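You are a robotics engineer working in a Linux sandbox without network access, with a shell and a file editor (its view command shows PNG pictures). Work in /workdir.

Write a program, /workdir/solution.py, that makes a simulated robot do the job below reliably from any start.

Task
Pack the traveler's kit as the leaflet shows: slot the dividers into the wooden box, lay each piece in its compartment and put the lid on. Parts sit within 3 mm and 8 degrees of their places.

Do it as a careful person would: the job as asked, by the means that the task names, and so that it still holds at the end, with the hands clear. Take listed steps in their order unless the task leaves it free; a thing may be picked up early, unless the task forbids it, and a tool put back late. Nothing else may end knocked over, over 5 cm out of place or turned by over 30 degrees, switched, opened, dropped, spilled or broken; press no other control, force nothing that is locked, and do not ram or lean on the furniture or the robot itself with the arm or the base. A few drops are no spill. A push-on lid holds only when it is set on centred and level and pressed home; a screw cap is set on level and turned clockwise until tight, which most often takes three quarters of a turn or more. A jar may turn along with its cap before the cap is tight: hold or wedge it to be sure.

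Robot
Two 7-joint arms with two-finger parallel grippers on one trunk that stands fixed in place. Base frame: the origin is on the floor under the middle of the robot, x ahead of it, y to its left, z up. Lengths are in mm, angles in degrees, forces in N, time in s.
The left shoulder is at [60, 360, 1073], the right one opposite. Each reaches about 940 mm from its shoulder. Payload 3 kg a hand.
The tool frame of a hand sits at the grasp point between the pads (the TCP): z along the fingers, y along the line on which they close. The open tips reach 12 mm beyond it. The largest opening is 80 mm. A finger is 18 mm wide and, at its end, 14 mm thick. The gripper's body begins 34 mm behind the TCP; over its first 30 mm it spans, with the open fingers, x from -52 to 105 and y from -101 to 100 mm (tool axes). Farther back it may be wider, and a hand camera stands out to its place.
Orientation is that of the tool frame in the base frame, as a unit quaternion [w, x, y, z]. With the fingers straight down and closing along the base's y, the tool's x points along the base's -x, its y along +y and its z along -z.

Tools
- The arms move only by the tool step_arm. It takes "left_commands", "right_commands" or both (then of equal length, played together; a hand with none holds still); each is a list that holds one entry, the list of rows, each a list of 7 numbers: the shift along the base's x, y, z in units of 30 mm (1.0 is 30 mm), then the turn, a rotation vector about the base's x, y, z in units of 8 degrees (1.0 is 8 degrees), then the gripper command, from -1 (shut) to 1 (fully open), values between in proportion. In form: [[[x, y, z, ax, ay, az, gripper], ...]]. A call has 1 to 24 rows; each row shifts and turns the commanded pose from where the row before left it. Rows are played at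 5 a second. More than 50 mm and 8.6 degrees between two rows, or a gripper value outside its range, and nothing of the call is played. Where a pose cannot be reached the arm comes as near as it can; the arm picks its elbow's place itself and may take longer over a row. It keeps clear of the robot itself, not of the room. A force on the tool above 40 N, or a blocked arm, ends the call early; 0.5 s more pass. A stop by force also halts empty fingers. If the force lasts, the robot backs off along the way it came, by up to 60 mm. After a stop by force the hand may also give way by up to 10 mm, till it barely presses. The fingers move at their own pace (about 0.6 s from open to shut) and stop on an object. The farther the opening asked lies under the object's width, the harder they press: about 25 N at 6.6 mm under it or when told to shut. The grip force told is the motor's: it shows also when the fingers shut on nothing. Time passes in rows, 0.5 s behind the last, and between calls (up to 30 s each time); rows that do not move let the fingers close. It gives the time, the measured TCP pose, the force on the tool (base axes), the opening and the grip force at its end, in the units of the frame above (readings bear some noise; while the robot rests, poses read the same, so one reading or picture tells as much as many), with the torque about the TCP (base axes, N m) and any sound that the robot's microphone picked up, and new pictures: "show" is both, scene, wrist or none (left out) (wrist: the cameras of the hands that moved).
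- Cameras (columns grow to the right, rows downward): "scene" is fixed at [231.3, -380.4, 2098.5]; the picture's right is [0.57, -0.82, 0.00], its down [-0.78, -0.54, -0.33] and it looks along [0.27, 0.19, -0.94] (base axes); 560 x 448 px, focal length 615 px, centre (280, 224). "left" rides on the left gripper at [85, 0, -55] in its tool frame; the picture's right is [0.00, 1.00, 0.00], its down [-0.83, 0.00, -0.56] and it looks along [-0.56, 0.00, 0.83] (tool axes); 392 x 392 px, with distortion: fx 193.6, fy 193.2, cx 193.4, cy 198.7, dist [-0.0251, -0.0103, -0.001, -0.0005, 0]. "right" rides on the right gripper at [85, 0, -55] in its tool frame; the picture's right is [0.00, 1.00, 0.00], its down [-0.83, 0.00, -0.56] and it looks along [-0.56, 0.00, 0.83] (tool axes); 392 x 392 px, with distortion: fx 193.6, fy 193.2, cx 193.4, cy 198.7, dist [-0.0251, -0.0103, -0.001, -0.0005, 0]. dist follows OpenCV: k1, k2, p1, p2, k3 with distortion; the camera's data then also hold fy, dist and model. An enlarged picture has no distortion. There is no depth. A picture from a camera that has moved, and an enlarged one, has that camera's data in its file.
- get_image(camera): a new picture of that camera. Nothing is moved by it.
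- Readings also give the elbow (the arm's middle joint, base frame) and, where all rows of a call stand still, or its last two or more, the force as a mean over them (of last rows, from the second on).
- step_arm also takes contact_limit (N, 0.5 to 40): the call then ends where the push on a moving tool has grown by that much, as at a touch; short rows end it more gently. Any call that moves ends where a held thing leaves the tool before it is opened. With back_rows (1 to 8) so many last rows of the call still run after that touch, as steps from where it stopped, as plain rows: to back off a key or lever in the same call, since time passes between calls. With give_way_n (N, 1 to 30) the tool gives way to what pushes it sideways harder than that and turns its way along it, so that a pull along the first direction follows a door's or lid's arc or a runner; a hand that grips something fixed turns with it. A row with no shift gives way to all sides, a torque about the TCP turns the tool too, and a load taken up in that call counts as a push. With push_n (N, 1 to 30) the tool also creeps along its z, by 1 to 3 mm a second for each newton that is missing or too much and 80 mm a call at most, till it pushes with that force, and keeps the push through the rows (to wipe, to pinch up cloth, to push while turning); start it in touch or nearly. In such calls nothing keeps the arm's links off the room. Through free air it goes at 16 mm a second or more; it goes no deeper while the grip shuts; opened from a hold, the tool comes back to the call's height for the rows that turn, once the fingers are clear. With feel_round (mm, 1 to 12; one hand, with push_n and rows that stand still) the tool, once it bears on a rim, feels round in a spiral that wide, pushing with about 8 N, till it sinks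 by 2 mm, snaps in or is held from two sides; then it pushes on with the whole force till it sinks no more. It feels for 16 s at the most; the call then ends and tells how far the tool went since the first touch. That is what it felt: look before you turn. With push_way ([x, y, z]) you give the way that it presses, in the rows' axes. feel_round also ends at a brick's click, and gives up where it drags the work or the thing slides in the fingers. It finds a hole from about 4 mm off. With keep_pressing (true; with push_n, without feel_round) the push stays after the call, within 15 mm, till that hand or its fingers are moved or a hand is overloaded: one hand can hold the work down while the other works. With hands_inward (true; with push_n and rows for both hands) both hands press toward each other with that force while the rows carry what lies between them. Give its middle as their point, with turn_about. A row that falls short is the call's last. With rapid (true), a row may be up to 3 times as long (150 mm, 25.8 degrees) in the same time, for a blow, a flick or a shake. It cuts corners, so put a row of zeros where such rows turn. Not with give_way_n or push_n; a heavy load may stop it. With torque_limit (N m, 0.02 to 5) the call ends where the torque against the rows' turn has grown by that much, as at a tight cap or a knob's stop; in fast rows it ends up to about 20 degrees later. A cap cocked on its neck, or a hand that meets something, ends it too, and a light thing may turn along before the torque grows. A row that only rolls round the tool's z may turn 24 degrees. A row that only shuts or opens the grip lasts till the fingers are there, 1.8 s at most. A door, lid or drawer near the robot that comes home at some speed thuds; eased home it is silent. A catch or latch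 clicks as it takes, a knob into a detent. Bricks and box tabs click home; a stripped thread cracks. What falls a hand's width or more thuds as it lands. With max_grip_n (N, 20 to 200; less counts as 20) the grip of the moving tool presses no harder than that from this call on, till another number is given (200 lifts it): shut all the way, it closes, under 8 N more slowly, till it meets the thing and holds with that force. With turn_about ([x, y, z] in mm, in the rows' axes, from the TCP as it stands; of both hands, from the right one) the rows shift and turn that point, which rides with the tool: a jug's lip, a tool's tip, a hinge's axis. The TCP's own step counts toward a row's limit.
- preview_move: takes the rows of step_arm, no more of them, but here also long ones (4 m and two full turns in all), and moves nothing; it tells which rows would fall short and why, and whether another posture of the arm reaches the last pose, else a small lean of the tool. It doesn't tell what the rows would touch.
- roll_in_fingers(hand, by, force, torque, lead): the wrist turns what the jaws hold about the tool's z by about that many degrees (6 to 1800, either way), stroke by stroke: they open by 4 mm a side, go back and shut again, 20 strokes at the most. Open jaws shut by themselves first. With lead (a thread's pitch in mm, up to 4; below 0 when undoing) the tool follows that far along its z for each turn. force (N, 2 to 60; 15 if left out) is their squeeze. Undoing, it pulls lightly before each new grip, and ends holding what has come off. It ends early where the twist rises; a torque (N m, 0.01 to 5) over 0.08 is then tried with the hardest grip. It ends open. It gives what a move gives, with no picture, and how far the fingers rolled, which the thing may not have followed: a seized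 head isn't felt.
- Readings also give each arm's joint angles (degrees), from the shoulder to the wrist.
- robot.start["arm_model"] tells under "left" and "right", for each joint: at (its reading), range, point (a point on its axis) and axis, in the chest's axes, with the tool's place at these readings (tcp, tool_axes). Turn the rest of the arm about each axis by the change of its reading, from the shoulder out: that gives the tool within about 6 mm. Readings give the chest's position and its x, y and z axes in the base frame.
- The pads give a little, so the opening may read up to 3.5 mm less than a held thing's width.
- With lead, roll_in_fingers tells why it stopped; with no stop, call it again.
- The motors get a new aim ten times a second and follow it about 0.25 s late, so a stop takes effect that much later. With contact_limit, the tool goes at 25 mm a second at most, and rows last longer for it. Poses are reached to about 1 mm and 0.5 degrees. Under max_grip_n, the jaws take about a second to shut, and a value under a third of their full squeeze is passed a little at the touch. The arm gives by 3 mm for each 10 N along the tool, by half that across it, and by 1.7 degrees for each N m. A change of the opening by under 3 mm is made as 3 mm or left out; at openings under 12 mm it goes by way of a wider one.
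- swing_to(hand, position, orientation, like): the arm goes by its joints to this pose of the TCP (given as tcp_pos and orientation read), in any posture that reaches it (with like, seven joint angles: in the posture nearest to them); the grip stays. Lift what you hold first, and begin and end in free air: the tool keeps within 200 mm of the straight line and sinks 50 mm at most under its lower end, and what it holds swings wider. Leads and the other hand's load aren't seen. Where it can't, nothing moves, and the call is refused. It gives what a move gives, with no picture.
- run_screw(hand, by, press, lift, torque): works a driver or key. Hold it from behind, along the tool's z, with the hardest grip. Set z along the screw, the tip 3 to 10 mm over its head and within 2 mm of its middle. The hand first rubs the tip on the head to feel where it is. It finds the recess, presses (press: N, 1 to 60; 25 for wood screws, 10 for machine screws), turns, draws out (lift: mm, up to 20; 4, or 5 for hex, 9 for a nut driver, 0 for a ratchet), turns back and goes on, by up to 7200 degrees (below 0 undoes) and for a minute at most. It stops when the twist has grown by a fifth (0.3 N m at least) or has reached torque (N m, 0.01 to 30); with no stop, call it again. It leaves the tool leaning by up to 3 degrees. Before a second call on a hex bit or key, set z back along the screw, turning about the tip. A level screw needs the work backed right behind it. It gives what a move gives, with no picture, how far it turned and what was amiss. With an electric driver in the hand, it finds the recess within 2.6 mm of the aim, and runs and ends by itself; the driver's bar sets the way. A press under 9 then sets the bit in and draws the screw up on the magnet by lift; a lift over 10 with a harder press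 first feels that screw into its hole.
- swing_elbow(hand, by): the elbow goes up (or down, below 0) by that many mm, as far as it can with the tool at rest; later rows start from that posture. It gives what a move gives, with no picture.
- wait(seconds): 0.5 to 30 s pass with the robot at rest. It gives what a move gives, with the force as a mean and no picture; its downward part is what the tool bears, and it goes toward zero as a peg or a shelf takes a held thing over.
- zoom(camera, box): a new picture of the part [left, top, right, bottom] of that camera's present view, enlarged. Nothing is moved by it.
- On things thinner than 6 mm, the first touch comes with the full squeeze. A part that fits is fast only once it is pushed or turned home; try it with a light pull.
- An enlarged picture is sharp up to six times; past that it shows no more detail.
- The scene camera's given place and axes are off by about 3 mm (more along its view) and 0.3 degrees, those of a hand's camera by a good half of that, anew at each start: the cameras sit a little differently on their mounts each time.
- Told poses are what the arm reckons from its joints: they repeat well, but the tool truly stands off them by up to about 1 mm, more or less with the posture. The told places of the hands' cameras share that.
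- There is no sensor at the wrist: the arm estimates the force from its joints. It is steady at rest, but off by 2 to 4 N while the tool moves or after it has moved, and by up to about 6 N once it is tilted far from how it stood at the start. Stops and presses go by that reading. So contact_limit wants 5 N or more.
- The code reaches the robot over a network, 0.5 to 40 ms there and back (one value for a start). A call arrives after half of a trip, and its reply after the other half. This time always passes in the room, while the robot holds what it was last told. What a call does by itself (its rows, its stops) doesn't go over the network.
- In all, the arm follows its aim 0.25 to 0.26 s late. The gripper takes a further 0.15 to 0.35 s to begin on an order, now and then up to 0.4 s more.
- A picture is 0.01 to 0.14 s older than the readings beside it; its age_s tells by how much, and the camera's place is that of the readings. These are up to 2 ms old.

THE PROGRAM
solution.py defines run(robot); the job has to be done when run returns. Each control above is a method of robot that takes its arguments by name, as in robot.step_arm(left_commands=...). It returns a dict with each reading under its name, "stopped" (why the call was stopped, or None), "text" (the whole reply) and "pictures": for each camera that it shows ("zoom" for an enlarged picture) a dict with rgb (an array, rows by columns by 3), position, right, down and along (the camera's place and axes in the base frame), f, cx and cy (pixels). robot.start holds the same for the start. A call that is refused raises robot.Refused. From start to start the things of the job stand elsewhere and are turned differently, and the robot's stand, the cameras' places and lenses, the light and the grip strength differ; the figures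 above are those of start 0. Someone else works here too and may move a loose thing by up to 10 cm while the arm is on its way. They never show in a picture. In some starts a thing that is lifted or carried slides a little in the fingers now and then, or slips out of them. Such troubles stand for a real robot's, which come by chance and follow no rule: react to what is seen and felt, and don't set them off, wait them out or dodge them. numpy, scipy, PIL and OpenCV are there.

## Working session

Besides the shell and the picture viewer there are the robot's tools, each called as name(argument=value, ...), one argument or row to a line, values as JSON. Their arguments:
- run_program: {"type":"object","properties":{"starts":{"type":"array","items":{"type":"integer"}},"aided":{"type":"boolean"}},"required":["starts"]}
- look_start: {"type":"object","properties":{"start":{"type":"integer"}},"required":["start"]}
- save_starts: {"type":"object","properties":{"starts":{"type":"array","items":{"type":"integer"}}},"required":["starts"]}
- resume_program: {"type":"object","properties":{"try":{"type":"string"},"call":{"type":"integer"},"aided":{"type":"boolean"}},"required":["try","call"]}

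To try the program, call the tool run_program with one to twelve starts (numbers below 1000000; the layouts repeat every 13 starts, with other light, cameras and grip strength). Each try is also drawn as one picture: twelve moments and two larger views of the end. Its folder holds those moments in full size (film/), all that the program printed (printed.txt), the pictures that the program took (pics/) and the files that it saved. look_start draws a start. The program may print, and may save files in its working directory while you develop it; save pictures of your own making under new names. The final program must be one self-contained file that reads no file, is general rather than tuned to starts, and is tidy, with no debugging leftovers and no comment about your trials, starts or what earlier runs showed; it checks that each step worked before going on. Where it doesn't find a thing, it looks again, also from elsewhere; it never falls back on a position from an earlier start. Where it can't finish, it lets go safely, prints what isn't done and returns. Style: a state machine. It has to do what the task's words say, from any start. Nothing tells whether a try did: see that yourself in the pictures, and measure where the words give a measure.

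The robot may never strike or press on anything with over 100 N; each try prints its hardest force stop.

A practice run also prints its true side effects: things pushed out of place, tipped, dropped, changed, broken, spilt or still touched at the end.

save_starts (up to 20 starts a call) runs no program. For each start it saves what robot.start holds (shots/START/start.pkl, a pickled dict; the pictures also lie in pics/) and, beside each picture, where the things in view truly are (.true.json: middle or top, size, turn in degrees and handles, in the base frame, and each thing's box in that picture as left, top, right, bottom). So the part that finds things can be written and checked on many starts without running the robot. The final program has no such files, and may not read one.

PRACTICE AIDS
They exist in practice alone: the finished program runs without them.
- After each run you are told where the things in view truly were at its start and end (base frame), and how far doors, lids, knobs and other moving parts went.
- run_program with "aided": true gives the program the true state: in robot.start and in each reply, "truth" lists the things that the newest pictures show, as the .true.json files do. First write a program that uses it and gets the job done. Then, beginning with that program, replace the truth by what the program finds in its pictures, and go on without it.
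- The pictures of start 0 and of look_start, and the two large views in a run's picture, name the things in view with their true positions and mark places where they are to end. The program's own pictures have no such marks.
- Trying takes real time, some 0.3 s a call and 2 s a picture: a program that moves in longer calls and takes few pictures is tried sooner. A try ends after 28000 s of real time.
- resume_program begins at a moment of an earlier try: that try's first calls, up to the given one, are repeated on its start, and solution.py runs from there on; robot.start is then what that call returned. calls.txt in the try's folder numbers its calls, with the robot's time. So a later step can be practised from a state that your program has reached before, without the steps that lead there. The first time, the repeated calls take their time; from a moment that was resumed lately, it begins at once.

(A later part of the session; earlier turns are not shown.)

```bash
cd /workdir && cat dev/p2.py
```

```text
# ----------------------------------------------------------------------------------- seeing

CAMERA_PLACE = np.array([85.0, 0.0, -55.0])
GREY = np.array([-0.02, -0.11])
GAMMA = 1.5
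HUES = {  # hue, its tolerance, least and greatest saturation, in log colour ratios
    "red": (-5, 13, 0.7, 9), "pink": (15, 17, 0.27, 0.72), "wood": (-50, 26, 0.17, 9),
    "yellow": (-67, 11, 0.3, 9), "green": (-145, 18, 0.22, 9), "teal": (180, 17, 0.3, 9),
    "blue": (130, 24, 0.2, 9),
}


def soft_step(value, width):
    return np.clip(0.5 + value / (2 * width), 0, 1)


def finger_blocks(opening):
    """The fingers as blocks (x, y, length, width, bottom, top) in the tool frame."""
    layers = ((-0.3, 15.5, -5, 13), (1, 25, -18, -5), (7, 35, -36, -18))
    return [(0, side * (opening + inner + outer) / 2, 21, outer - inner, low, high)
            for side in (-1, 1) for inner, outer, low, high in layers]


def blocked(eye, points, pose, blocks):
    """Which of the points the blocks at this pose hide from the eye."""
    back = inverse(pose)
    eye, rays = apply(back, eye), apply(back, points) - apply(back, eye)
    rays = np.where(np.abs(rays) < 1e-6, 1e-6, rays)
    hidden = np.zeros(len(points), bool)
    for x, y, length, width, bottom, top in blocks:
        first = (np.array([x - length / 2, y - width / 2, bottom]) - eye) / rays
        second = (np.array([x + length / 2, y + width / 2, top]) - eye) / rays
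        enter, leave = np.minimum(first, second).max(1), np.maximum(first, second).min(1)
        hidden |= (enter + 0.003 < leave) & (enter < 0.993) & (leave > 0)
    return hidden


class View:
    """An enlarged picture of a hand camera, with the state of that hand."""

    def __init__(self, picture, tool, opening, mount):
        self.tool, self.opening, self.mount = tool, opening, mount
        self.screens = [(tool, finger_blocks(opening))]
        self.told = np.eye(4)
        self.told[:3] = np.array([picture[k] for k in ("right", "down", "along", "position")]).T
        self.focal, self.centre = picture["f"], np.array([picture["cx"], picture["cy"]]) - 0.5
        light = np.log(cv2.GaussianBlur(picture["rgb"].astype(np.float32), (0, 0), 0.7) + 12)
        self.tones = np.dstack([light.mean(2), light[..., 0] - light[..., 1], light[..., 2] - light[..., 1]])
        self.size = np.array(self.tones.shape[1::-1])
        plain = self.tones[np.linalg.norm(self.tones[..., 1:] - GREY, axis=-1) < 0.16]
        self.grey = np.median(plain, axis=0) if len(plain) > 5000 else np.float32([4.8, *GREY])

    def camera(self, mount=None):
        """The camera's pose, corrected by how it truly sits on its mount."""
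        seat = self.tool @ frame(CAMERA_PLACE)
        return seat @ (self.mount if mount is None else mount) @ inverse(seat) @ self.told

    def project(self, points, mount=None):
        local = apply(inverse(self.camera(mount)), points)
        return self.focal * local[:, :2] / np.maximum(local[:, 2:], 1e-3) + self.centre

    def shows(self, points, screens=()):
        """Which points lie in the picture, clear of the fingers and of the (pose, blocks) screens."""
        pixels = self.project(points)
        seen = ((pixels > 3) & (pixels < self.size - 4)).all(1)
        for pose, blocks in [*self.screens, *screens]:
            seen[seen] = ~blocked(self.camera()[:3, 3], points[seen], pose, blocks)
        return seen

    def sample(self, pixels, image=None):
        image = self.tones if image is None else image
        count = pixels.size // 2
        rows = np.resize(np.clip(pixels, -9, 9999).astype(np.float32), (count // 1000 + 1, 1000, 2))
        values = cv2.remap(image, rows, None, cv2.INTER_LINEAR, borderMode=cv2.BORDER_REPLICATE)
        return values.reshape(-1, *image.shape[2:])[:count].reshape(pixels.shape[:-1] + image.shape[2:])

    def colour(self, name):
        """For each pixel, how much it is of that colour, from 0 to 1."""
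        chroma = self.tones[..., 1:] - self.grey[1:]
        saturation = np.linalg.norm(chroma, axis=-1)
        if name in HUES:
            hue, tolerance, least, most = HUES[name]
            off = np.abs(wrap(np.degrees(np.arctan2(chroma[..., 1], chroma[..., 0])) - hue))
            return soft_step(tolerance - off, 5) * soft_step(np.minimum(saturation - least, most - saturation), 0.06)
        return soft_step(0.2 - saturation, 0.05) * soft_step(self.tones[..., 0] - self.grey[0] - 0.25, 0.1)


def edge_profiles(view, pixels, normals, reach, brass):
    """How sharply the picture changes along each normal, and its brightness, at every half pixel within reach.

    Brass glints, so there only a change to a deeper yellow counts.
    """
    steps = np.arange(-reach - 1, reach + 1.1, 0.5)
    across = pixels[:, None] + steps[:, None] * normals[:, None]
    along = normals[:, None, ::-1] * [1, -1]
    tones = sum(view.sample(across + side * along) for side in (-1.5, 0, 1.5)) / 3
    change = (tones[:, 4:] - tones[:, :-4]) * np.float32([1.0, 1.3, 1.3])
    change = np.maximum(-1.5 * change[..., 2], 0) if brass else np.linalg.norm(change, axis=-1)
    return np.stack([np.maximum(change - 0.8 * cv2.blur(change, (21, 1)), 0), tones[:, 2:-2, 0], change], -1)


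def facing(edges, eye):
    sight = unit(eye - edges[:, :3])
    return np.maximum((edges[:, 6:9] * sight).sum(1), (edges[:, 9:] * sight).sum(1)) > 0.06


def edge_evidence(views, edges, place, values, screens, radius, brass):
    """Edge profiles at the model's visible edge points, and how each value shifts these points."""
    profiles, slopes = [], []
    for view in views:
        pose, mount = place(view, values)
        points = apply(pose, edges[:, :3])
        keep = facing(edges, apply(inverse(pose), view.camera()[:3, 3])) & view.shows(points, screens(pose))
        if not keep.any():
            continue
        pixels = view.project(points[keep], mount)
        tangents = view.project(apply(pose, edges[keep, :3] + 0.1 * edges[keep, 3:6]), mount) - pixels
        normals = unit(tangents)[:, ::-1] * [1, -1]
        columns = []
        for nudge in np.eye(len(values)) * 0.01:
            pose, mount = place(view, values + nudge)
            columns.append(((view.project(apply(pose, edges[keep, :3]), mount) - pixels) * normals).sum(1) / 0.01)
        slopes.append(np.column_stack(columns))
        profiles.append(edge_profiles(view, pixels, normals, radius, brass))
    if not slopes:
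        return np.zeros(0), np.zeros(0)
    return np.vstack(profiles), np.vstack(slopes)


def best_shift(profiles, slopes, ranges):
    """The change of the values, within their ranges, that lays most model points on edges."""
    random = np.random.default_rng(0)
    strength = profiles / (profiles + 0.06)
    count, middle = len(profiles), profiles.shape[1] // 2
    scale = np.minimum(np.sqrt((slopes ** 2).mean(0)) * ranges, middle / 2)
    trials = random.uniform(-1, 1, (2500, len(ranges)))
    trials[0] = 0
    for blur in np.geomspace(max(scale.max() / 10, 1.0), 0.6, 5):
        smooth = cv2.GaussianBlur(strength, (0, 1), 2 * blur)
        index = np.rint(2 * (trials * ranges) @ slopes.T).astype(int) + middle
        scores = smooth[np.arange(count), np.clip(index, 0, 2 * middle)].mean(1)
        best = trials[np.argsort(-scores)[:60]]
        spread = random.normal(size=(1200, len(ranges))) * np.minimum(blur / np.maximum(scale, 1e-6), 0.4)
        trials = np.clip(np.vstack([best, np.tile(best, (20, 1)) + spread]), -1, 1)
    return best[0] * ranges


def align(views, edges, place, ranges, screens=lambda pose: (), brass=False):
    """Finds the values for which place(view, values) -> (pose, mount) lays the edges on the pictures.

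    Returns them with the share of the visible edge points that the pictures bear out.
    """
    ranges = np.asarray(ranges, float)
    values = np.zeros(len(ranges))
    for radius, share in ((60, 1.0), (24, 0.25)):
        profiles, slopes = edge_evidence(views, edges, place, values, screens, radius, brass)
        if len(slopes) < 10:
            return values, 0.0
        values += best_shift(profiles[..., 0], slopes, share * ranges)
    for radius in (3, 2, 2):
        profiles, slopes = edge_evidence(views, edges, place, values, screens, radius, brass)
        if len(slopes) < 10:
            return values, 0.0
        sharpness, light, change = profiles.transpose(2, 0, 1)
        strength = sharpness.max(1) / (sharpness.max(1) + 0.06)
        change = change * np.exp(GAMMA * (light - light[:, :1]))  # in log tones an edge shifts to its dark side
        peaks = np.maximum(change - 0.7 * change.max(1, keepdims=True), 0) + 1e-9
        offsets = peaks @ np.linspace(-radius, radius, peaks.shape[1]) / peaks.sum(1)
        change = np.zeros(len(values))
        for _ in range(4):
            weights = strength ** 2 / (1 + ((offsets - slopes @ change) / 0.6) ** 2)
            stiffness = 4 / ranges ** 2
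            change = np.linalg.solve(slopes.T @ (slopes * weights[:, None]) + np.diag(stiffness),
                                     slopes.T @ (weights * offsets) - stiffness * values)
        values += change
    scale = views[0].focal / np.linalg.norm((views[0].camera() - place(views[0], values)[0])[:3, 3])
    borne = (np.abs(offsets - slopes @ change) < np.clip(0.3 * scale, 1, 1.5)) & (strength > 0.33)
    stakes = slopes[:, :2] ** 2
    return values, float(min(borne.mean(), 1.5 * (borne @ stakes / stakes.sum(0)).min()))


CELL = 2.0
CORNER = np.array([480.0, -720.0])
SHAPE = (280, 560)


def cell_points(z):
    return at_height(grid(np.arange(SHAPE[0]), np.arange(SHAPE[1])) * CELL + CORNER, z)


def cells_of(points):
    """The index of the cells in which the points lie."""
    cells = np.rint((points[..., :2] - CORNER) / CELL).astype(int).clip(0, np.array(SHAPE) - 1)
    return cells[..., 0], cells[..., 1]


def paint(raster, outline, value, corner=CORNER, cell=CELL):
    corners = np.rint((outline[:, :2] - corner)[:, ::-1] / cell * 16).astype(np.int32)
    return cv2.fillPoly(raster, [corners], float(value), shift=4)


def footprint(name, pose, margin=0.0):
    return apply(pose, at_height(KINDS[name].outline(margin), 0))[:, :2]


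def colour_map(views, colour, z):
    """How much of that colour the pictures show in each cell of the level plane at z."""
    points = cell_points(z)
    total, count = np.zeros((2, len(points)), np.float32)
    for view in views:
        seen = view.shows(points)
        total[seen] += view.sample(view.project(points[seen]), view.colour(colour))
        count += seen
    return (total / np.maximum(count, 1)).reshape(SHAPE)


def search(views, kind, allowed, base=TABLE):
    """The level pose, with its middle in an allowed cell, at which the patches match best, and the match."""
    maps = {colour: colour_map(views, colour, base + kind.face) for colour in {p[1] for p in kind.patches}}
    half = int(max(np.linalg.norm(p[0], axis=1).max() for p in kind.patches) / CELL) + 2
    best = (-np.inf, None)
    for yaw in np.arange(0, kind.turn, 3 if kind.size[0] > 100 else 7.5) if kind.turn else [0.0]:
        match = 0
        for colour, plane in maps.items():
            weights = np.zeros((2 * half + 1,) * 2, np.float32)
            for outline, _, weight in [p for p in kind.patches if p[1] == colour]:
                paint(weights, apply(frame(yaw=yaw), at_height(outline, 0)), weight, -half * CELL)
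            for weight in set(np.unique(weights)) - {0}:
                weights[weights == weight] /= (weights == weight).sum()
            match = match + cv2.filter2D(plane, -1, weights, borderType=cv2.BORDER_CONSTANT)
        match = np.where(allowed, match, -9)
        cell = np.unravel_index(match.argmax(), SHAPE)
        if match[cell] > best[0]:
            best = float(match[cell]), frame((*(CORNER + CELL * np.array(cell)), base), yaw)
    return best[1], best[0]


def border(plane, starts, towards, sideways):
    """The line through one of the starts past which the plane's value rises most, as a pose and the rise.

    The pose's x points across the line, in about the direction towards.
    """
    best = (-np.inf, None)
    for yaw in towards + np.arange(-12, 12.1, 1.0):
        offsets = apply(frame(yaw=yaw), grid([-10, -6, -2, 2, 6, 10], sideways, [0]))[:, :2]
        values = plane[cells_of(starts[:, None] + offsets)].reshape(len(starts), 2, -1).mean(2)
        rise = values[:, 1] - values[:, 0]
        if rise.max() > best[0]:
            best = float(rise.max()), frame((*starts[rise.argmax()], TABLE), yaw)
    return best[1], best[0]


def box_model(fittings):
    """The edges and blocks of the box with these dividers in it."""
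    edges, blocks = [KINDS["box"].edges], list(WALLS)
    for name in fittings:
        place, length = PLACES[name], KINDS[name].size[0]
        top = rim(oblong(length, 3), 22, 4).reshape(-1, 4, 3) @ place[:3, :3].T
        edges.append(top.reshape(-1, 12) + np.pad(place[:3, 3], (0, 9)))
        blocks.append(block(*np.abs(place[:2, :2] @ (length, 3)), FLOOR + 22, *place[:2, 3]))
    return np.vstack(edges), blocks


def fit(views, name, pose, shift=4.0, turn=4.0, rise=0.0, lean=0.0, screens=(), fittings=()):
    """The pose near the given one that fits the pictures best, and how well it does.

    shift and lean may be pairs: along and across the thing, and lengthwise and sideways.
    """
    edges, own = box_model(fittings) if name == "box" else (KINDS[name].edges, [])
    ranges = np.array([*np.broadcast_to(shift, 2), rise, turn, *np.broadcast_to(lean, 2)], float)
    middle = frame((0, 0, KINDS[name].face))

    def place(_, values):
        change = np.zeros(6)
        change[ranges > 0] = values
        return pose @ middle @ frame(change[:3], *change[3:]) @ inverse(middle), None

    values, quality = align(views, edges, place, ranges[ranges > 0], lambda at: [(at, own), *screens], name == "key")
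    return place(None, values)[0], quality


def fit_held(views, name, tool, held):
    """Like fit for a thing in the jaws, where it can only slide and pivot between the pads. Poses are the tool's."""
    ranges = [6, 6, 6, 1.2, 4 if name == "lid" else 0.5]

    def place(_, values):
        return tool @ frame((values[0], values[3], values[1]), 0, values[2]) @ held @ frame(yaw=values[4]), None

    values, quality = align(views, KINDS[name].edges, place, ranges, brass=name == "key")
    return inverse(tool) @ place(None, values)[0], quality


def end_sign(views, name, pose):
    """Above 0 if the pictures show the thing lying this way round, below 0 if the other way."""
    def evidence(at):
        if name == "stamp box":  # the stamp at +x is the bluer one
            lines = [grid(span(5, 16, 1), span(-9, 9, 1), [16])]
            measure = lambda tones: tones[:, 2].mean() + 0.5 * tones[:, 1].mean()
        else:
            lines = KINDS[name].marks
            measure = lambda tones: np.abs(tones[4:] - 2 * tones[2:-2] + tones[:-4]).mean()
        screens = [(at, WALLS)] if name == "box" else []
        values = [measure(view.sample(view.project(apply(at, line)))) for view in views for line in lines
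                  if view.shows(apply(at, line), screens).all()]
        return np.mean(values) if values else np.nan
    return float(np.nan_to_num(evidence(pose) - evidence(pose @ frame(yaw=180))))


def seal_turn(view, pose):
    """By how much a tin's seal is turned from this pose, told by the lobes of its wax."""
    rays = heading(np.arange(360))[:, None] * np.arange(18.8, 14, -0.1)[:, None] + (0, 0, 13.7)
    tones = view.sample(view.project(apply(pose, rays.reshape(-1, 3)))).reshape(360, -1, 3)
    saturation = np.linalg.norm(tones[..., 1:] - view.grey[1:], axis=-1)
    wax = np.maximum.accumulate(saturation > np.percentile(saturation, [15, 85]).mean(), axis=1)
    likeness = np.fft.rfft(wax.sum(1)) * np.fft.rfft(SEAL).conj()
    likeness[:3] = 0  # size, centring and slant say nothing about the turn
    return float(np.fft.irfft(likeness).argmax())


def identify(views, name, pose, shift, screens=()):
    """Like fit, but also finds which way round the thing lies."""
    if "tin" in name:
        for _ in range(2):
            pose, _ = fit(views, name, pose, shift, 0, screens=screens)
            pose = pose @ frame(yaw=seal_turn(views[0], pose))
        return fit(views, name, pose, 2, 0, screens=screens)
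    if name == "key":
        tries = [fit(views, name, pose @ frame(yaw=yaw), shift, 8, screens=screens) for yaw in (0, 180)]
        return fit(views, name, max(tries, key=lambda found: found[1])[0], 3, 2, screens=screens)
    pose, quality = fit(views, name, pose, shift, 6 if KINDS[name].turn else 0, screens=screens)
    if (KINDS[name].marks or name == "stamp box") and end_sign(views, name, pose) < 0:
        pose = pose @ frame(yaw=180)
    return pose, quality


def calibrate(views, name, pose):
    """From pictures of one thing with the hand turned differently: its pose and how the camera truly sits."""
    def place(_, values):
        return pose @ frame((*values[:2], 0), values[2]), frame(values[3:6], *values[6:])

    own = WALLS if name == "box" else []
    values, quality = align(views, KINDS[name].edges, place, [5, 5, 2, 7, 7, 7, 0.5, 0.5, 0.5], lambda at: [(at, own)])
    return *place(None, values), quality
```

```bash
cd /workdir && cat dev/p3.py
```

```text
# --------------------------------------------------------------------------------- planning

SHOULDERS = {"left": np.array([60.0, 360.0, 1073.0]), "right": np.array([60.0, -360.0, 1073.0])}
UPPER_ARM, FOREARM, ELBOW_CRANK = 326.5, 392.5, 12.1
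WRIST_OFFSET, HAND_LENGTH = 88.0, 207.0
WRIST_MIDDLE, WRIST_RANGE = {"left": 45.0, "right": -45.0}, 164.0
FINGERS_DOWN = np.diag([-1.0, 1.0, -1.0])
TIP, PAD = 12.0, 5.0
WALL_GAP = 24.0

HOLDS = {  # how far the fingertips reach down from a thing's top, and how far over its place it is let go
    "bee tin": (9, 10), "tree tin": (9, 10), "teal tape": (7, 6), "red tape": (8, 1),
    "stamp box": (6, 9), "pink tickets": (6, 9), "manila tags": (6, 12), "key": (7, 5),
    **{name: (11, 0) for name in DIVIDERS},
}


def tool_poses(tips, yaws, tilts=0.0):
    """Poses with the pads over the tips and their lowest edge at that height; tilt is about the closing line."""
    yaws, tilts, _ = np.broadcast_arrays(np.atleast_1d(yaws), tilts, np.atleast_2d(tips)[:, 0])
    tools = np.tile(np.eye(4), (len(yaws), 1, 1))
    turns = Rotation.from_euler("ZY", np.column_stack([yaws, -tilts]), degrees=True)
    tools[:, :3, :3] = turns.as_matrix() @ FINGERS_DOWN
    tools[:, :3, 3] = tips - PAD * tools[:, :3, 2] * [1, 1, 0]
    tools[:, 2, 3] += -TIP * tools[:, 2, 2] + 9 * np.abs(tools[:, 2, 0])
    return tools


def wrist_of(hand, tools):
    """The wrist, with the elbow up: its centre, its turn from the middle of its range, its roll and its bend."""
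    axis = tools[..., :3, 2]
    flange = tools[..., :3, 3] - HAND_LENGTH * axis - SHOULDERS[hand]
    forearm = unit(flange * [1, 1, 0])
    for share in (1, 0.6, 0.6, 0.6, 0):
        out = unit(forearm - (forearm * axis).sum(-1, keepdims=True) * axis)
        centre = flange - WRIST_OFFSET * out
        far = np.linalg.norm(centre, axis=-1, keepdims=True)
        droop = np.arccos(np.clip((far ** 2 + FOREARM ** 2 - UPPER_ARM ** 2) / (2 * far * FOREARM), -1, 1))
        slope = np.arcsin(centre[..., 2:] / far) - droop - np.radians(ELBOW_CRANK)
        ahead = unit(centre * [1, 1, 0])
        forearm = forearm + share * (ahead * np.cos(slope) + UP * np.sin(slope) - forearm)
    turn = np.degrees(np.arctan2((out * tools[..., :3, 1]).sum(-1), -(out * tools[..., :3, 0]).sum(-1)))
    roll = np.degrees(np.arccos(np.clip((np.cross(axis, out) * np.cross(ahead, UP)).sum(-1), -1, 1)))
    bend = np.degrees(np.arctan2((forearm * out).sum(-1), (forearm * axis).sum(-1)))
    return centre + SHOULDERS[hand], wrap(turn - WRIST_MIDDLE[hand]), roll, bend


def strain(hand, tools, spare=0.0):
    """How hard the poses are for the arm: 0 where they are easy, infinite where they are out of its range."""
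    centre, turn, roll, bend = wrist_of(hand, tools)
    slack = UPPER_ARM + FOREARM - np.linalg.norm(centre - SHOULDERS[hand], axis=-1)
    play = WRIST_RANGE - np.abs(turn)
    cost = np.maximum(1 - slack / 15, 0) + np.maximum(1 - play / 60, 0) + roll / 100
    return np.where((slack > 1 + spare) & (play > 10 + spare + roll / 3) & (roll < 50) & (bend > 11), cost, np.inf)


def hand_points(opening):
    """Points on the surface of the hand, in the tool frame."""
    def shell(x, y, z):
        points = grid(span(*x, 6), span(*y, 6), span(*z, 6))
        return points[np.isin(points[:, 0], x) | np.isin(points[:, 1], y) | (points[:, 2] == z[1])]

    finger = grid(span(-9, 9, 4.5), span(0, 1, 0.34), span(-34, TIP, 4))
    finger[:, 1] = opening / 2 + finger[:, 1] * (14.3 + 0.6 * np.maximum(-3.7 - finger[:, 2], 0))
    link = [at_height(disc(96), z) for z in (-110, -150, -210)]
    return np.vstack([finger, finger * [1, -1, 1], shell((-22, 22), (-101, 101), (-76, -34)),
                      shell((-52, -22), (-16, 16), (-80, -44)), shell((22, 108), (-22, 22), (-80, -45)),
                      grid([-30, 30], [-98, 98], [-90, -110]), grid([-25, 25], [-95], [-110, -150]), *link])


def clear(relief, hand, tools, opening):
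    """Which poses keep the hand and the wrist above the relief."""
    def above(points):
        return (points[..., 2] > relief[cells_of(points)]).all(-1)

    points = hand_points(opening) @ tools[:, :3, :3].transpose(0, 2, 1) + tools[:, None, :3, 3]
    ball = 62 * unit(grid([-1, 0, 1], [-1, 0, 1], [-1, 0]))
    return above(points) & above(wrist_of(hand, tools)[0][:, None] + ball)


@dataclass
class Move:
    """One way to move a thing: where the tool takes it and where it leaves it."""
    hand: str
    take: np.ndarray
    leave: np.ndarray
    opening: float
    cost: float
    twist: float = 0.0


class World:
    """Where the things were last seen, and what the arms can do with them from there."""

    def __init__(self, poses, borders):
        self.poses, self.borders = poses, borders
        points = cell_points(TABLE)
        past = {side: apply(inverse(pose), points)[:, 0].reshape(SHAPE) for side, pose in borders.items()}
        self.inset = -np.max(list(past.values()), axis=0)
        self.room = np.float32(TABLE + 1 + np.clip(1.5 * (past["far"] + 4), 0, 300) + 999 * (past["right"] > WALL_GAP))

    def having(self, **poses):
        """A copy in which some things stand elsewhere, or with None are gone."""
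        other = copy.copy(self)
        other.poses = {name: pose for name, pose in {**self.poses, **poses}.items() if pose is not None}
        return other

    def without(self, *names):
        return self.having(**dict.fromkeys(names))

    def place(self, name):
        return self.poses["box"] @ PLACES[name]

    def relief(self, margin):
        """For each cell, the height that the hand has to keep above."""
        solids = []
        for name, pose in self.poses.items():
            for x, y, length, width, bottom, top in KINDS[name].blocks:
                grown = length + 2 * margin, width + 2 * margin
                outline = disc(grown[0]) if KINDS[name].round else oblong(*grown, x, y)
                corners = apply(pose, np.vstack([at_height(outline, bottom), at_height(outline, top)]))
                solids.append((corners[:, 2].max() + 2, cv2.convexHull(np.float32(corners[:, :2]))[:, 0]))
        relief = np.zeros(SHAPE, np.float32)
        for top, outline in sorted(solids, key=lambda solid: solid[0]):
            paint(relief, outline, top)
        return np.maximum(relief, self.room)

    def effort(self, hand, tools, opening, spare=0.0):
        """The strain of the poses, raised where the hand passes close to something and infinite where it hits."""
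        cost = strain(hand, tools, spare)
        for margin, penalty in ((2.5 + spare / 2, np.inf), (7, 0.7)):
            open_ones = np.flatnonzero(np.isfinite(cost))
            if len(open_ones):
                cost[open_ones[~clear(self.relief(margin), hand, tools[open_ones], opening)]] += penalty
        return cost

    def packing(self, name, spare=0.0):
        """The best way to take a thing straight to its place in the box, or None."""
        holds, opening = packing_holds(name)
        takes = (np.array([self.poses[name] @ frame(yaw=yaw) for yaw in own_turns(name)])[:, None] @ holds).reshape(-1, 4, 4)
        leaves = np.tile(self.place(name) @ holds, (len(takes) // len(holds), 1, 1))
        under = [LIES_ON[name]] if name in LIES_ON and inside(self.poses["box"], self.poses[name]) else []
        ground = self.poses[name][2, 3] if under else TABLE
        takes[:, 2, 3] += np.maximum(ground + 1.2 - lowest_tip(takes), 0)
        moves = []
        for hand in hands_for(name):
            cost = self.without(*self.poses).effort(hand, leaves, opening, spare) + np.abs(takes[:, 2, 0]) * 5
            open_ones = np.isfinite(cost)
            cost[open_ones] += self.without(name, *under).effort(hand, takes[open_ones], opening, spare)
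            best = cost.argmin()
            moves += [Move(hand, takes[best], leaves[best], opening, cost[best])] * bool(np.isfinite(cost[best]))
        return min(moves, key=lambda move: move.cost, default=None)

    def fetching(self, name, spare=0.0):
        """The ways to take a piece off the table, however awkward, as (cost, tool, opening, twist), best first.

        twist is how far the closing jaws will turn the piece.
        """
        kind, pose, ways = KINDS[name], self.poses[name], []
        length, width, height = kind.size
        if kind.round:
            sides = [(np.arange(0, 360, 10), 0, length + 10, (-5, 0, 5))]
        elif name == "key":
            sides = [(np.array([0, 180]), 0, 22, (-8, 0, 8))]
        else:
            sides = [(turn + np.array([0, 180]), twist,
                      across / np.cos(np.radians(twist)) + 18 * np.tan(np.radians(abs(twist))) + 10,
                      span(-along / 2 + 11, along / 2 - 11, 12) if twist == 0 else (-5, 0, 5))
                     for turn, along, across in ((0, length, width), (90, width, length))
                     for twist in (0, -12, 12, -24, 24, -36, 36)]
        others = self.without(name)
        for turns, twist, opening, offsets in sides:
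            if opening > 80:
                continue
            turn, tilt, offset, depth = grid(turns + twist, np.arange(-45, 46, 3), offsets, (0, 4)).T
            tip = max(pose[2, 3] + height - 13, TABLE + 2.5) if name != "key" else max(pose[2, 3] - 2, TABLE + 1.2)
            tips = at_height(pose[:2, 3] + offset[:, None] * heading(yaw_of(pose) + turn)[:, :2], tip)
            tips[:, 2] += depth * (name != "key")
            tools = tool_poses(tips, yaw_of(pose) + turn, tilt)
            cost = np.abs(tilt) / 12 + np.abs(offset) / (6 if kind.round else 20) + depth / 8 + abs(twist) / 12
            cost += strain("right", tools, spare)
            chosen = np.argsort(cost)[:500]
            chosen = chosen[np.isfinite(cost[chosen])]
            cost = cost[chosen] + others.effort("right", tools[chosen], opening, spare)
            ways += [(c, tool, opening, twist) for c, tool in zip(cost, tools[chosen]) if np.isfinite(c)]
        return sorted(ways, key=lambda way: way[0])

    def staging(self, name, later=None):
        """A way to move a piece to a free spot from which it can be packed, or None.

        later is the box's pose to come, whose way there has to stay free.
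        """
        ways = self.fetching(name)
        if not ways:
            return None
        cost, take, opening, twist = ways[0]
        held = inverse(take) @ self.poses[name] @ frame(yaw=twist)
        others = self.without(name)
        then = others if later is None else others.having(box=later)
        free = np.uint8((others.relief(0) < TABLE + 2) & (self.inset > 0))
        for pose in [] if later is None else between(self.poses["box"], later):
            paint(free, footprint("box", pose), 0)
        room = cv2.distanceTransform(free, cv2.DIST_L2, 5)[::5, ::5].ravel() * CELL - KINDS[name].size[0] / 2
        spots = cell_points(TABLE).reshape(*SHAPE, 3)[::5, ::5].reshape(-1, 3)
        far = np.linalg.norm(spots[:, :2] - SHOULDERS["right"][:2], axis=1)
        merit = np.minimum(room, 45) - 0.05 * np.linalg.norm(spots - self.poses[name][:3, 3], axis=1)
        merit[(room < 14) | (far > 785) | (far < 570 + 4 * lean_of(take)) | (spots[:, 1] > 0)] = -np.inf
        for _ in range(90):
            spot = spots[merit.argmax()]
            if not np.isfinite(merit.max()):
                break
            merit[np.linalg.norm(spots - spot, axis=1) < 20] = -np.inf
            turns = np.array([0, -15, 15, -30, 30] + ([] if lean_of(take) > 10 else [-60, 60, -90, 90, -135, 135]))
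            turns = turns + bearing("right", spot) - bearing("right", take[:3, 3])
            poses = np.array([frame(spot, yaw_of(self.poses[name]) + twist + turn) for turn in turns])
            leaves = poses @ inverse(held)
            leaves[:, 2, 3] += np.maximum(TABLE + 1.5 - lowest_tip(leaves), 0)
            costs = others.effort("right", leaves, opening, 3) + np.arange(len(turns)) * 0.05
            for i in np.argsort(costs)[:4]:
                if np.isfinite(costs[i]) and then.having(**{name: poses[i]}).packing(name, 5):
                    return Move("right", take, leaves[i], opening, cost + costs[i], twist)
        return None

    def dragging(self, name, goals):
        """The best way to draw a piece by its top, with the fingertips, to one of the goals, or None."""
        pose, others = self.poses[name], self.without(name)
        opening = 20 if name == LIES_ON["key"] else 14
        yaws, tilts = grid(np.arange(0, 360, 15), np.arange(0, 41, 5)).T
        takes = tool_poses((0, 0, 0), yaw_of(pose) + yaws)
        outwards = tilts[:, None] * heading(bearing("right", pose[:3, 3]) - 90)
        takes[:, :3, :3] = rotation_matrix(outwards) @ takes[:, :3, :3]
        corners = grid([-9, 9], [-21, 21], [TIP]) @ takes[:, :3, :3].transpose(0, 2, 1)
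        lowest = corners[..., 2:] < corners[..., 2:].min(1, keepdims=True) + 1
        takes[:, :3, 3] = apply(pose, (0, 0, KINDS[name].size[2])) - (corners * lowest).sum(1) / lowest.sum(1)
        cost = tilts / 12 + others.effort("right", takes, opening)
        takes, cost = takes[np.isfinite(cost)], cost[np.isfinite(cost)]
        for goal in goals if len(takes) else ():
            halfway, leaves = (at @ inverse(pose) @ takes for at in between(pose, goal, 3)[1:])
            total = cost + sum(others.effort("right", tools, opening) for tools in (halfway, leaves)) / 2
            total[np.abs(wrist_of("right", takes)[1] - wrist_of("right", leaves)[1]) > 190] = np.inf
            best = total.argmin()
            if np.isfinite(total[best]):
                return Move("right", takes[best], leaves[best], opening, total[best])
        return None

    def pulling(self, name):
        """A way to draw a piece that the jaws can't get round out into the open, or None."""
        pose = self.poses[name]
        taken = (self.without(name).relief(3) > TABLE + 2) | (self.inset < 0)
        room = cv2.distanceTransform(np.uint8(~taken), cv2.DIST_L2, 5) * CELL
        goals = []
        for length, way in grid((45, 70, 100, 140), np.arange(0, 360, 10)):
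            goal = shifted(pose, length * heading(way))
            ahead = [footprint(name, at) for at in between(pose, goal, 8)[1:]]
            far = reach_to(goal)
            if not taken[cells_of(np.array(ahead))].any() and far < max(reach_to(pose) - 15, 780):
                space = min(room[cells_of(goal[:2, 3])], 80) + min(goal[1, 3] - self.borders["right"][1, 3], 120)
                goals.append((length / 3 + max(far - 780, 0) - space, goal))
        return self.dragging(name, [goal for _, goal in sorted(goals, key=lambda entry: entry[0])[:6]])

    def blocker(self, name):
        """A loose piece that has to go before this thing can be moved, or None."""
        box, place = self.poses["box"], self.poses[name][:3, 3]
        loose = [other for other in PIECES if other != name and other in self.poses and not inside(box, self.poses[other])]
        loose.sort(key=lambda other: np.linalg.norm(self.poses[other][:3, 3] - place) + 200 * (other == "key"))
        for count in range(1, len(loose) + 1):
            then = self.without(*loose[:count])
            if then.packing(name) or name in PIECES and (then.staging(name) or then.pulling(name)):
                return next((other for other in loose[count - 1::-1] if self.fetching(other)), None)
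        return None

    def sliding(self, goal):
        """The best way to pull the box by a wall to the goal, or None."""
        box = self.poses["box"]
        spots = [(x, 70.5 * side, 0) for x in (-80, -40, 0, 40, 80) for side in (-1, 1)]
        spots += [(115.5 * side, y, 90) for y in (-35, 0, 35) for side in (-1, 1)]
        spots = np.vstack([spots, spots + np.array([0, 0, 180])])
        holds = tool_poses(at_height(spots[:, :2], RIM - 11), spots[:, 2])
        takes, leaves = box @ holds, goal @ holds
        pull = unit(leaves[:, :2, 3] - takes[:, :2, 3])
        arm = takes[:, :2, 3] - box[:2, 3]
        cost = np.abs(arm[:, 0] * pull[:, 1] - arm[:, 1] * pull[:, 0]) / 60 + np.linalg.norm(arm, axis=1) / 100
        cost += self.without("box").effort("right", takes, 24) + self.without("box").effort("right", leaves, 24)
        cost[np.abs(wrist_of("right", takes)[1] - wrist_of("right", leaves)[1]) > 120] = np.inf
        best = cost.argmin()
        return Move("right", takes[best], leaves[best], 24, cost[best]) if np.isfinite(cost[best]) else None

    def serves(self, names, spare=0.0):
        """Whether, with the box where it is, each of these things can be got to its place."""
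        return all(self.packing(name, spare) for name in names if name not in PIECES) and not self.hindered(names, spare)

    def hindered(self, names, spare=0.0):
        """The pieces among these that can't be taken or can't be laid in, whatever other pieces are cleared away."""
        def able(name):
            laying = strain("right", self.place(name) @ packing_holds(name)[0], spare).min()
            alone = self.without(*(other for other in PIECES if other != name))
            return np.isfinite(laying) and (alone.packing(name) or alone.fetching(name) or alone.pulling(name))
        return [name for name in names if name in PIECES and not able(name)]

    def box_goal(self, names):
        """Where to pull the box so that it serves these things, with the pieces to clear away first, or None."""
        box = self.poses["box"]
        steps = grid(np.arange(-152, 81, 8), np.arange(-140, 141, 10), np.arange(-45, 46, 5))
        goals = np.tile(box, (len(steps), 1, 1))
        goals[:, :3, :3] = Rotation.from_euler("z", steps[:, 2], degrees=True).as_matrix() @ box[:3, :3]
        goals[:, :2, 3] += steps[:, :2]
        way = np.linalg.norm(steps[:, :2], axis=1)
        cost = way / 100 + np.abs(steps[:, 2]) / 50 + 0.5 * (way > 47) + 0.5 * (np.abs(steps[:, 2]) > 27)
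        for name in names:
            holds = packing_holds(name)[0]
            starts = np.array([self.poses[name] @ frame(yaw=yaw) @ holds for yaw in own_turns(name)])
            open_ones = np.flatnonzero(np.isfinite(cost))
            least = np.full(len(open_ones), np.inf)
            for hand in hands_for(name):
                for hold in holds[np.isfinite(strain(hand, starts)).any(0) | (name in PIECES)]:
                    leaves = goals[open_ones] @ (PLACES[name] @ hold)
                    least = np.minimum(least, strain(hand, leaves, 5) + 5 * abs(hold[2, 0]))
            cost[open_ones] += least * (0.5 if name == "lid" else 0.15)
        steps, goals, cost = (array[np.isfinite(cost)] for array in (steps, goals, cost))
        corners = goals[:, None, :3, :3] @ at_height(KINDS["box"].outline(), 0)[..., None]
        cost[self.inset[cells_of(corners[..., 0] + goals[:, None, :3, 3])].min(1) < 12] = np.inf
        in_way = {name: swept(box, steps, name, pose) for name, pose in self.poses.items()
                  if name != "box" and not inside(box, pose)}
        for name, hit in in_way.items():
            cost[hit] += 1.5 if name in PIECES and name != "key" and self.fetching(name) else np.inf
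        for _ in range(60):
            if not len(cost) or not np.isfinite(cost.min()):
                break
            best = cost.argmin()
            cleared = [name for name, hit in in_way.items() if hit[best]]
            then = self.having(box=goals[best], **dict.fromkeys(cleared))
            rest = [name for name in names if name not in cleared]
            if all(then.packing(name, 3) for name in rest if name not in PIECES):
                stuck = then.hindered(rest, 3)
                if "key" not in stuck and all(self.fetching(name) for name in stuck) and self.without(*cleared).sliding(goals[best]):
                    return goals[best], cleared + stuck
            cost[(np.abs(steps - steps[best]) < (9, 11, 6)).all(1)] = np.inf
        return None


def bearing(hand, point):
    return float(np.degrees(np.arctan2(*(point[1::-1] - SHOULDERS[hand][1::-1]))))


def reach_to(pose):
    return float(np.linalg.norm(pose[:2, 3] - SHOULDERS["right"][:2]))


def lowest_tip(tools):
    return tools[..., 2, 3] + TIP * tools[..., 2, 2] - 9 * np.abs(tools[..., 2, 0])


def inside(box, pose):
    return bool((np.abs(apply(inverse(box), pose[:3, 3])[:2]) < (118, 73)).all())


def between(start, end, count=6):
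    turn = wrap(yaw_of(end) - yaw_of(start))
    return [frame(start[:3, 3] + share * (end[:3, 3] - start[:3, 3]), yaw_of(start) + share * turn)
            for share in np.linspace(0, 1, count)]


def swept(box, steps, name, pose):
    """For each step (x, y, turn) of the box, whether it comes too close to that thing on its way."""
    points = apply(pose, rim(KINDS[name].outline(), 0, 8)[:, :3])[:, :2] - box[:2, 3]
    points = np.vstack([points, footprint(name, pose)[:4] - box[:2, 3]])

    def gap(moved):
        way = heading(yaw_of(box) + moved[:, 2])
        x, y = (points - moved[:, None, :2]).transpose(2, 0, 1)
        along, across = x * way[:, :1] + y * way[:, 1:2], y * way[:, :1] - x * way[:, 1:2]
        return np.maximum(np.abs(along) - 118.5, np.abs(across) - 73.5).min(1)

    least = min(8.0, gap(np.zeros((1, 3)))[0] - 1.5)
    return np.any([gap(steps * share) < least for share in (0.15, 0.3, 0.5, 0.75, 1)], axis=0)


def hands_for(name):
    return ("left", "right") if name == "lid" else ("right",)


def own_turns(name):
    """The turns that leave a thing looking the same."""
    if "tape" in name:
        return np.arange(0, 360, 15)
    return (0, 180) if "short" in name or name == "lid" else (0,)


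def packing_holds(name):
    """The tool poses, in a thing's own frame, with which it can be set into the box, and the opening for them."""
    length, width, height = KINDS[name].size
    if name == "lid":
        yaws, tilts = grid(np.arange(0, 360, 10), (0, -8, -16, -22, -28, -34)).T
        return tool_poses((0, 0, KNOB_TOP - 16), yaws, tilts), KNOB + 16
    tip = height - HOLDS[name][0]
    if name in DIVIDERS:
        yaws, tilts = grid((0, 180), (0, -6, 6, -12, -18)).T
        return tool_poses(heading(yaws) * (86 - length / 2) + (0, 0, tip), yaws, tilts), 16
    if KINDS[name].round:
        return tool_poses((0, 0, tip), (45, 135, 225, 315)), length + 10
    return tool_poses((1 if name == "key" else 0, 0, tip), (0, 180)), 14 if name == "key" else width + 10
```

```bash
cd /workdir && cat dev/p4.py dev/dbg.py
```

```text
# ----------------------------------------------------------------------------------- an arm

CAMERA_AXES = np.array([[0, 1, 0], [-0.8264, 0, -0.5632], [-0.5632, 0, 0.8264]])
PICTURE = 392
ELBOW_LEAN = {"left": 0.0, "right": -8.0}
CARRY = TABLE + RIM + 24


class Setback(Exception):
    """A step did not work; the job may still go on after a new look."""


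class Arm:
    """One arm with its gripper and its camera."""

    def __init__(self, robot, hand):
        self.robot, self.hand = robot, hand
        self.lens = robot.start["pictures"][hand]
        self.mount, self.calibrated = np.eye(4), False
        self.read(robot.start)
        self.aim, self.opening, self.aim_known = self.pose, 80.0, True

    def read(self, reply):
        w, x, y, z = reply[f"{self.hand}_orientation"]
        self.pose = frame(reply[f"{self.hand}_tcp_pos"])
        self.pose[:3, :3] = Rotation.from_quat([x, y, z, w]).as_matrix()
        self.width = reply[f"{self.hand}_width"]
        self.force = np.array(reply[f"{self.hand}_ft_force"])
        self.joints = reply[f"{self.hand}_joint angles"]

    def play(self, poses, **options):
        """Leads the tool through the poses, and returns why it was stopped, if it was."""
        poses = [self.aim, *poses]
        rows = [[*(b[:3, 3] - a[:3, 3]) / 30, *rotation_vector(b[:3, :3] @ a[:3, :3].T) / 8, self.opening / 40 - 1]
                for a, b in zip(poses, poses[1:])]
        for first in range(0, len(rows), 24):
            commands = {f"{self.hand}_commands": [np.round(rows[first:first + 24], 5).tolist()]}
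            reply = self.robot.step_arm(**commands, **options)
            self.read(reply)
            if reply["stopped"]:
                self.aim, self.aim_known = self.pose, False
                return reply["stopped"]
        self.aim = poses[-1]
        return None

    def path(self, goal, step, turn):
        """Poses on the straight way to the goal that keep the last joint within its range."""
        start = self.aim
        change = goal[:3, :3] @ start[:3, :3].T
        *_, z, w = Rotation.from_matrix(change).as_quat()
        natural = bearing(self.hand, goal[:3, 3]) - bearing(self.hand, start[:3, 3])
        natural -= wrist_of(self.hand, goal)[1] - wrist_of(self.hand, start)[1]
        yaw = natural + wrap(np.degrees(2 * np.arctan2(z, w)) - natural)
        lean = rotation_vector(rotation_matrix(-yaw * UP) @ change)
        way = goal[:3, 3] - start[:3, 3]
        count = int(np.ceil(1.25 * max(np.linalg.norm(way) / step, np.hypot(yaw, np.linalg.norm(lean)) / turn, 0.1)))
        shares = np.linspace(0, 1, count + 1)[1:]
        poses = []
        for share in shares - 0.25 * np.sin(2 * np.pi * shares) / (2 * np.pi):
            pose = shifted(start, share * way)
            pose[:3, :3] = rotation_matrix(share * yaw * UP) @ rotation_matrix(share * lean) @ start[:3, :3]
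            poses.append(pose)
        return poses

    def follow(self, poses):
        stopped = self.play(poses)
        if stopped:
            raise Setback(f"the {self.hand} arm was stopped: {stopped}")

    def move(self, goal, step=40.0, turn=8.0):
        """A straight move through free air."""
        self.follow(self.path(goal, step, turn))
        if not self.aim_known:
            self.aim_known = True
            miss = self.pose[:3, 3] - self.aim[:3, 3]
            twist = rotation_vector(self.pose[:3, :3] @ self.aim[:3, :3].T)
            self.aim = shifted(self.aim, miss - miss.clip(-0.4, 0.4))
            self.aim[:3, :3] = rotation_matrix(twist - twist.clip(-0.3, 0.3)) @ self.aim[:3, :3]

    def touch(self, goal, force=8.0, step=4.0):
        """A slow straight move that ends where it meets something; returns how far short of the goal."""
        way = unit(goal[:3, 3] - self.aim[:3, 3])
        for _ in range(2):  # the force is only an estimate, so a touch counts once it is felt again
            if not self.play(self.path(goal, step, 2.0), contact_limit=force):
                break
            self.aim = shifted(goal, way * ((self.pose[:3, 3] - goal[:3, 3]) @ way))
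        return float((goal[:3, 3] - self.pose[:3, 3]) @ way)

    def press(self, goal, force):
        """Presses down with that force, and keeps it up on the way to the goal."""
        poses = [self.aim] * 5 + self.path(goal, 4.0, 3.0) + [goal] * 2
        self.play(poses, push_n=force, push_way=[0, 0, -1])
        self.aim, self.aim_known = self.pose, False

    def rise(self, by, step=20.0):
        self.move(shifted(self.aim, by * UP), step)

    def grip(self, opening, rows=1):
        self.opening = min(opening, 80.0)
        self.play([self.aim] * rows)
        return self.width

    def tuck_elbow(self):
        """Turning the tool swings the elbow out sideways; this brings it back, leaning a little off the wall."""
        change = ELBOW_LEAN[self.hand] - self.joints[2]
        if abs(change) > 9:
            x, y, z, w = Rotation.from_matrix(self.aim[:3, :3]).as_quat()
            like = self.joints + change * np.array([-0.8, 0, 1, 0, -0.8, 0, 0.4])
            try:
                self.read(self.robot.swing_to(hand=self.hand, position=self.aim[:3, 3].tolist(),
                                              orientation=[w, x, y, z], like=like.tolist()))
            except self.robot.Refused:
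                pass

    def travel(self, goal, wall, step=40.0):
        """Goes up clear of everything, across and down to the goal; turns only well away from wall and leaflet."""
        start = self.aim
        level = max(aloft(start)[2, 3], aloft(goal)[2, 3], min(start[2, 3], goal[2, 3]))
        stops = [shifted(pose, max(level - pose[2, 3], 0) * UP) for pose in (start, goal)]
        if np.linalg.norm(rotation_vector(goal[:3, :3] @ start[:3, :3].T)) > 12:
            inner = [pose.copy() for pose in stops]
            for pose in inner:
                pose[:2, 3] = min(pose[0, 3], 810), max(pose[1, 3], wall + 200)
                if self.hand == "right":  # close in, a strong lean straightens the wrist, which then rolls freely
                    upwards = unit(np.cross(UP, pose[:3, 2])) * max(lean_of(pose) - 18, 0)
                    pose[:3, :3] = rotation_matrix(upwards) @ pose[:3, :3]
            stops[1:1] = inner
        for stop in stops:
            if not np.allclose(stop, self.aim, atol=1e-3):
                poses = self.path(stop, step, 8.0)
                for leg in np.array_split(poses, len(poses) // 14 + 1):
                    self.move(leg[-1], step)
                    self.tuck_elbow()
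        if not np.allclose(goal, self.aim, atol=1e-3):
            self.move(goal, step)

    def look(self, points=None, margin=0.15):
        """A picture enlarged so that the points just fit in, or the whole view."""
        low, side = np.zeros(2), PICTURE
        if points is not None:
            local = (apply(inverse(self.pose), points) - CAMERA_PLACE) @ CAMERA_AXES.T
            pixels = self.lens["f"] * local[:, :2] / np.maximum(local[:, 2:], 1) + [self.lens["cx"], self.lens["cy"]]
            pixels = pixels.clip(0, PICTURE)
            side = int(np.clip(np.ptp(pixels, axis=0).max() * (1 + 2 * margin), PICTURE / 6, PICTURE))
            low = ((pixels.min(0) + pixels.max(0) - side) / 2).clip(0, PICTURE - side)
        return self.zoom(*low, side)

    def zoom(self, left, top, side):
        box = [int(left), int(top), int(left) + side, int(top) + side]
        picture = self.robot.zoom(camera=self.hand, box=box)["pictures"]["zoom"]
        return View(picture, self.pose, self.width, self.mount)


def aloft(tool):
    """The pose raised, if need be, till the hand and what it may hold pass over the box."""
    lowest = min(apply(tool, hand_points(40))[:, 2].min() - 5, lowest_tip(tool) - 12)
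    return shifted(tool, max(CARRY - lowest, 0) * UP)



# ======== development logging ========
import pickle, traceback, time as _time
_LOG = {'pics': [], 'fits': []}
_NOW = {'truth': None, 't': 0}
_f = open('log.txt', 'w')
def _p(*a):
    print('%6.1f' % _NOW['t'], *a, file=_f, flush=True)
_TN = {'box':'keepsake box','lid':'keepsake box lid','divider rest':'divider rest','key rest':'key rest','long divider':'long divider','first short divider':'short divider','second short divider':'short divider','bee tin':'bee seal tin','tree tin':'tree seal tin','teal tape':'teal washi tape','stamp box':'postage stamp box','pink tickets':'pink ticket bundle','manila tags':'manila tag bundle','red tape':'red washi tape','key':'little brass key'}
_OUT = []
def print(*a, file=None, flush=False):
    import builtins
    if file is None:
        _p('>>', *a); _OUT.append(('%.0f ' % _NOW['t'] if 'Setb' in str(a[0]) else '') + ' '.join(map(str, a))[:110])
    else: builtins.print(*a, file=file, flush=flush)
class _Spy:
    def __init__(s, r): s.r = r; s.start = r.start; s.Refused = r.Refused; s.n = 0
    def __getattr__(s, k):
        def call(**kw):
            try: rep = getattr(s.r, k)(**kw); s.n += 1
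            except s.Refused as e: _p('REFUSED', k, e); raise
            _NOW['t'] = rep.get('t', _NOW['t'])
            if rep.get('truth'): _NOW['truth'] = rep['truth']
            if k not in ('zoom', 'preview_move'):
                h = kw.get('hand') or ('left' if 'left_commands' in kw else 'right')
                rows = kw.get(h + '_commands', [[]])[0]
                w, x, y, z = rep[h + '_orientation']; R = Rotation.from_quat([x, y, z, w]).as_matrix()
                _p(f"#{s.n} {k[:5]} {h[0]} n{len(rows)}", rep[h + '_tcp_pos'], 'yaw %.1f lean %.1f' % (np.degrees(np.arctan2(-R[0, 1], R[1, 1])), lean_of(R)), 'w', rep[h + '_width'], 'F', rep[h + '_ft_force'], 'q', np.round([*rep[h + '_joint angles'], rep[h + '_elbow'][1]]).astype(int).tolist(), {a: b for a, b in kw.items() if 'commands' not in a and a not in ('hand', 'position', 'orientation', 'like')} or '', rep['stopped'] or '', [l for l in rep['text'].split('\n') if 'sound' in l or 'heard' in l] or '')
            return rep
        return call
_vi = View.__init__
def _vinit(s, picture, tool, opening, mount):
    _vi(s, picture, tool, opening, mount); s.id = len(_LOG['pics'])
    d = {k: v for k, v in picture.items() if k != 'rgb'}
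    d.update(png=cv2.imencode('.png', picture['rgb'])[1], tcp=tool[:3, 3].copy(), R=tool[:3, :3].copy(), w=opening, truth=_NOW['truth'], t=_NOW['t'])
    _LOG['pics'].append(d)
View.__init__ = _vinit
_fit = fit
_QUIET = [0]
def _tr(name, pose, views):
    c = apply(pose, (0, 0, KINDS[name].size[2] / 2))
    L = [t for t in (_LOG['pics'][views[-1].id]['truth'] or []) if t['name'] == _TN.get(name) and 'size' in t]
    if not L: return ''
    t = min(L, key=lambda t: np.linalg.norm(c - t['centre']))
    return 'err %s %.1f tilt %s' % (np.round(c - t['centre'], 1), wrap(yaw_of(pose) - t['yaw']), t['tilt'])
def _rec(kind, views, name, pose, out, q, a, k):
    _LOG['fits'].append(dict(kind=kind, name=name, views=[v.id for v in views], mount=views[0].mount.copy(), init=pose, out=out, q=q, a=a, k=k))
    d = inverse(pose) @ out
    _p(f"  {kind}{len(_LOG['fits'])-1} {name} v{[v.id for v in views]} q{q:.2f}", np.round(out[:3, 3], 1), '%.1f/%.1f' % (yaw_of(out), lean_of(out)), 'moved', np.round(d[:3, 3], 1), '%.1f' % yaw_of(d), _tr(name, out, views))
def fit(views, name, pose, *a, **k):
    out, q = _fit(views, name, pose, *a, **k)
    if not _QUIET[0]: _rec('fit', views, name, pose, out, q, a, k)
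    return out, q
_fh = fit_held
def fit_held(views, name, tool, held, *a, **k):
    out, q = _fh(views, name, tool, held, *a, **k)
    _rec('held', views, name, tool @ held, tool @ out, q, a, k)
    _LOG['fits'][-1].update(tool=tool, held=held)
    d = out @ inverse(held); _p('     slip xyz', np.round(d[:3, 3], 1), 'pitch %.1f' % rotation_vector(d[:3, :3])[1])
    return out, q
_identify = identify
def identify(views, name, pose, *a, **k):
    _QUIET[0] += 1
    try: out, q = _identify(views, name, pose, *a, **k)
    finally: _QUIET[0] -= 1
    _rec('ident', views, name, pose, out, q, a, k)
    return out, q
_fd = Packer.find_dividers
def _find(s, *a, **k):
    _QUIET[0] += 1
    try: r = _fd(s, *a, **k)
    finally: _QUIET[0] -= 1
    _p('  dividers', {n[:5]: np.round([*p[:2, 3], yaw_of(p)]).tolist() for n, p in r.items()}); return r
Packer.find_dividers = _find
_es = end_sign
def end_sign(views, name, pose):
    v = _es(views, name, pose); _p('  sign', name, round(v, 3)); return v
_cal = calibrate
def calibrate(views, name, pose):
    r = _cal(views, name, pose); _p('  cal', np.round(r[1][:3, 3], 2), np.round(rotation_vector(r[1][:3, :3]), 2), round(r[2], 2), _tr(name, r[0], views)); return r
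def _wrap_state(n):
    f = getattr(Packer, n)
    def g(s):
        _p('STATE', n, s.name or '')
        try: return f(s)
        except Setback as e: _p('SETBACK', e); raise
    g.__name__ = n; setattr(Packer, n, g)
_src = [n for n in Packer.__dict__ if callable(Packer.__dict__[n]) and Packer.__dict__[n].__code__.co_argcount == 1 and not (Packer.__dict__[n].__code__.co_flags & 12) and n not in ('park','glance','packed','follow_piece','follow_divider','place_of_held','hover','set_down','line_up','box_stands') and not n.startswith('_')]
for _n in _src: _wrap_state(_n)
MOST_SETBACKS = 6
_mp = Packer.measure_packed
def _mp2(s, name, place):
    off = _mp(s, name, place)
    if off is None: print(name[:6], 'unseen')
    else:
        _p('  off', name, off[:3, 3].round(1), '%.1f lean %.1f' % (yaw_of(off), lean_of(off)))
        if name in PIECES and (np.hypot(*off[:2, 3]) > 1.95 or abs(yaw_of(off)) > 5.2): print('%.0f' % _NOW['t'], name[:4], off[:2, 3].round(1), round(yaw_of(off)))
    return off
Packer.measure_packed = _mp2
_run = run
def run(robot):
    import builtins
    t0 = _time.process_time()
    try: (globals().get('experiment') or _run)(_Spy(robot))
    except Exception:
        _p(traceback.format_exc()); _OUT.append(traceback.format_exc()[-300:])
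    finally:
        pickle.dump(_LOG, open('log.pkl', 'wb'))
        builtins.print('\n'.join(_OUT)[-1200:]); builtins.print('pics', len(_LOG['pics']), 'cpu %.0f' % (_time.process_time() - t0))
```

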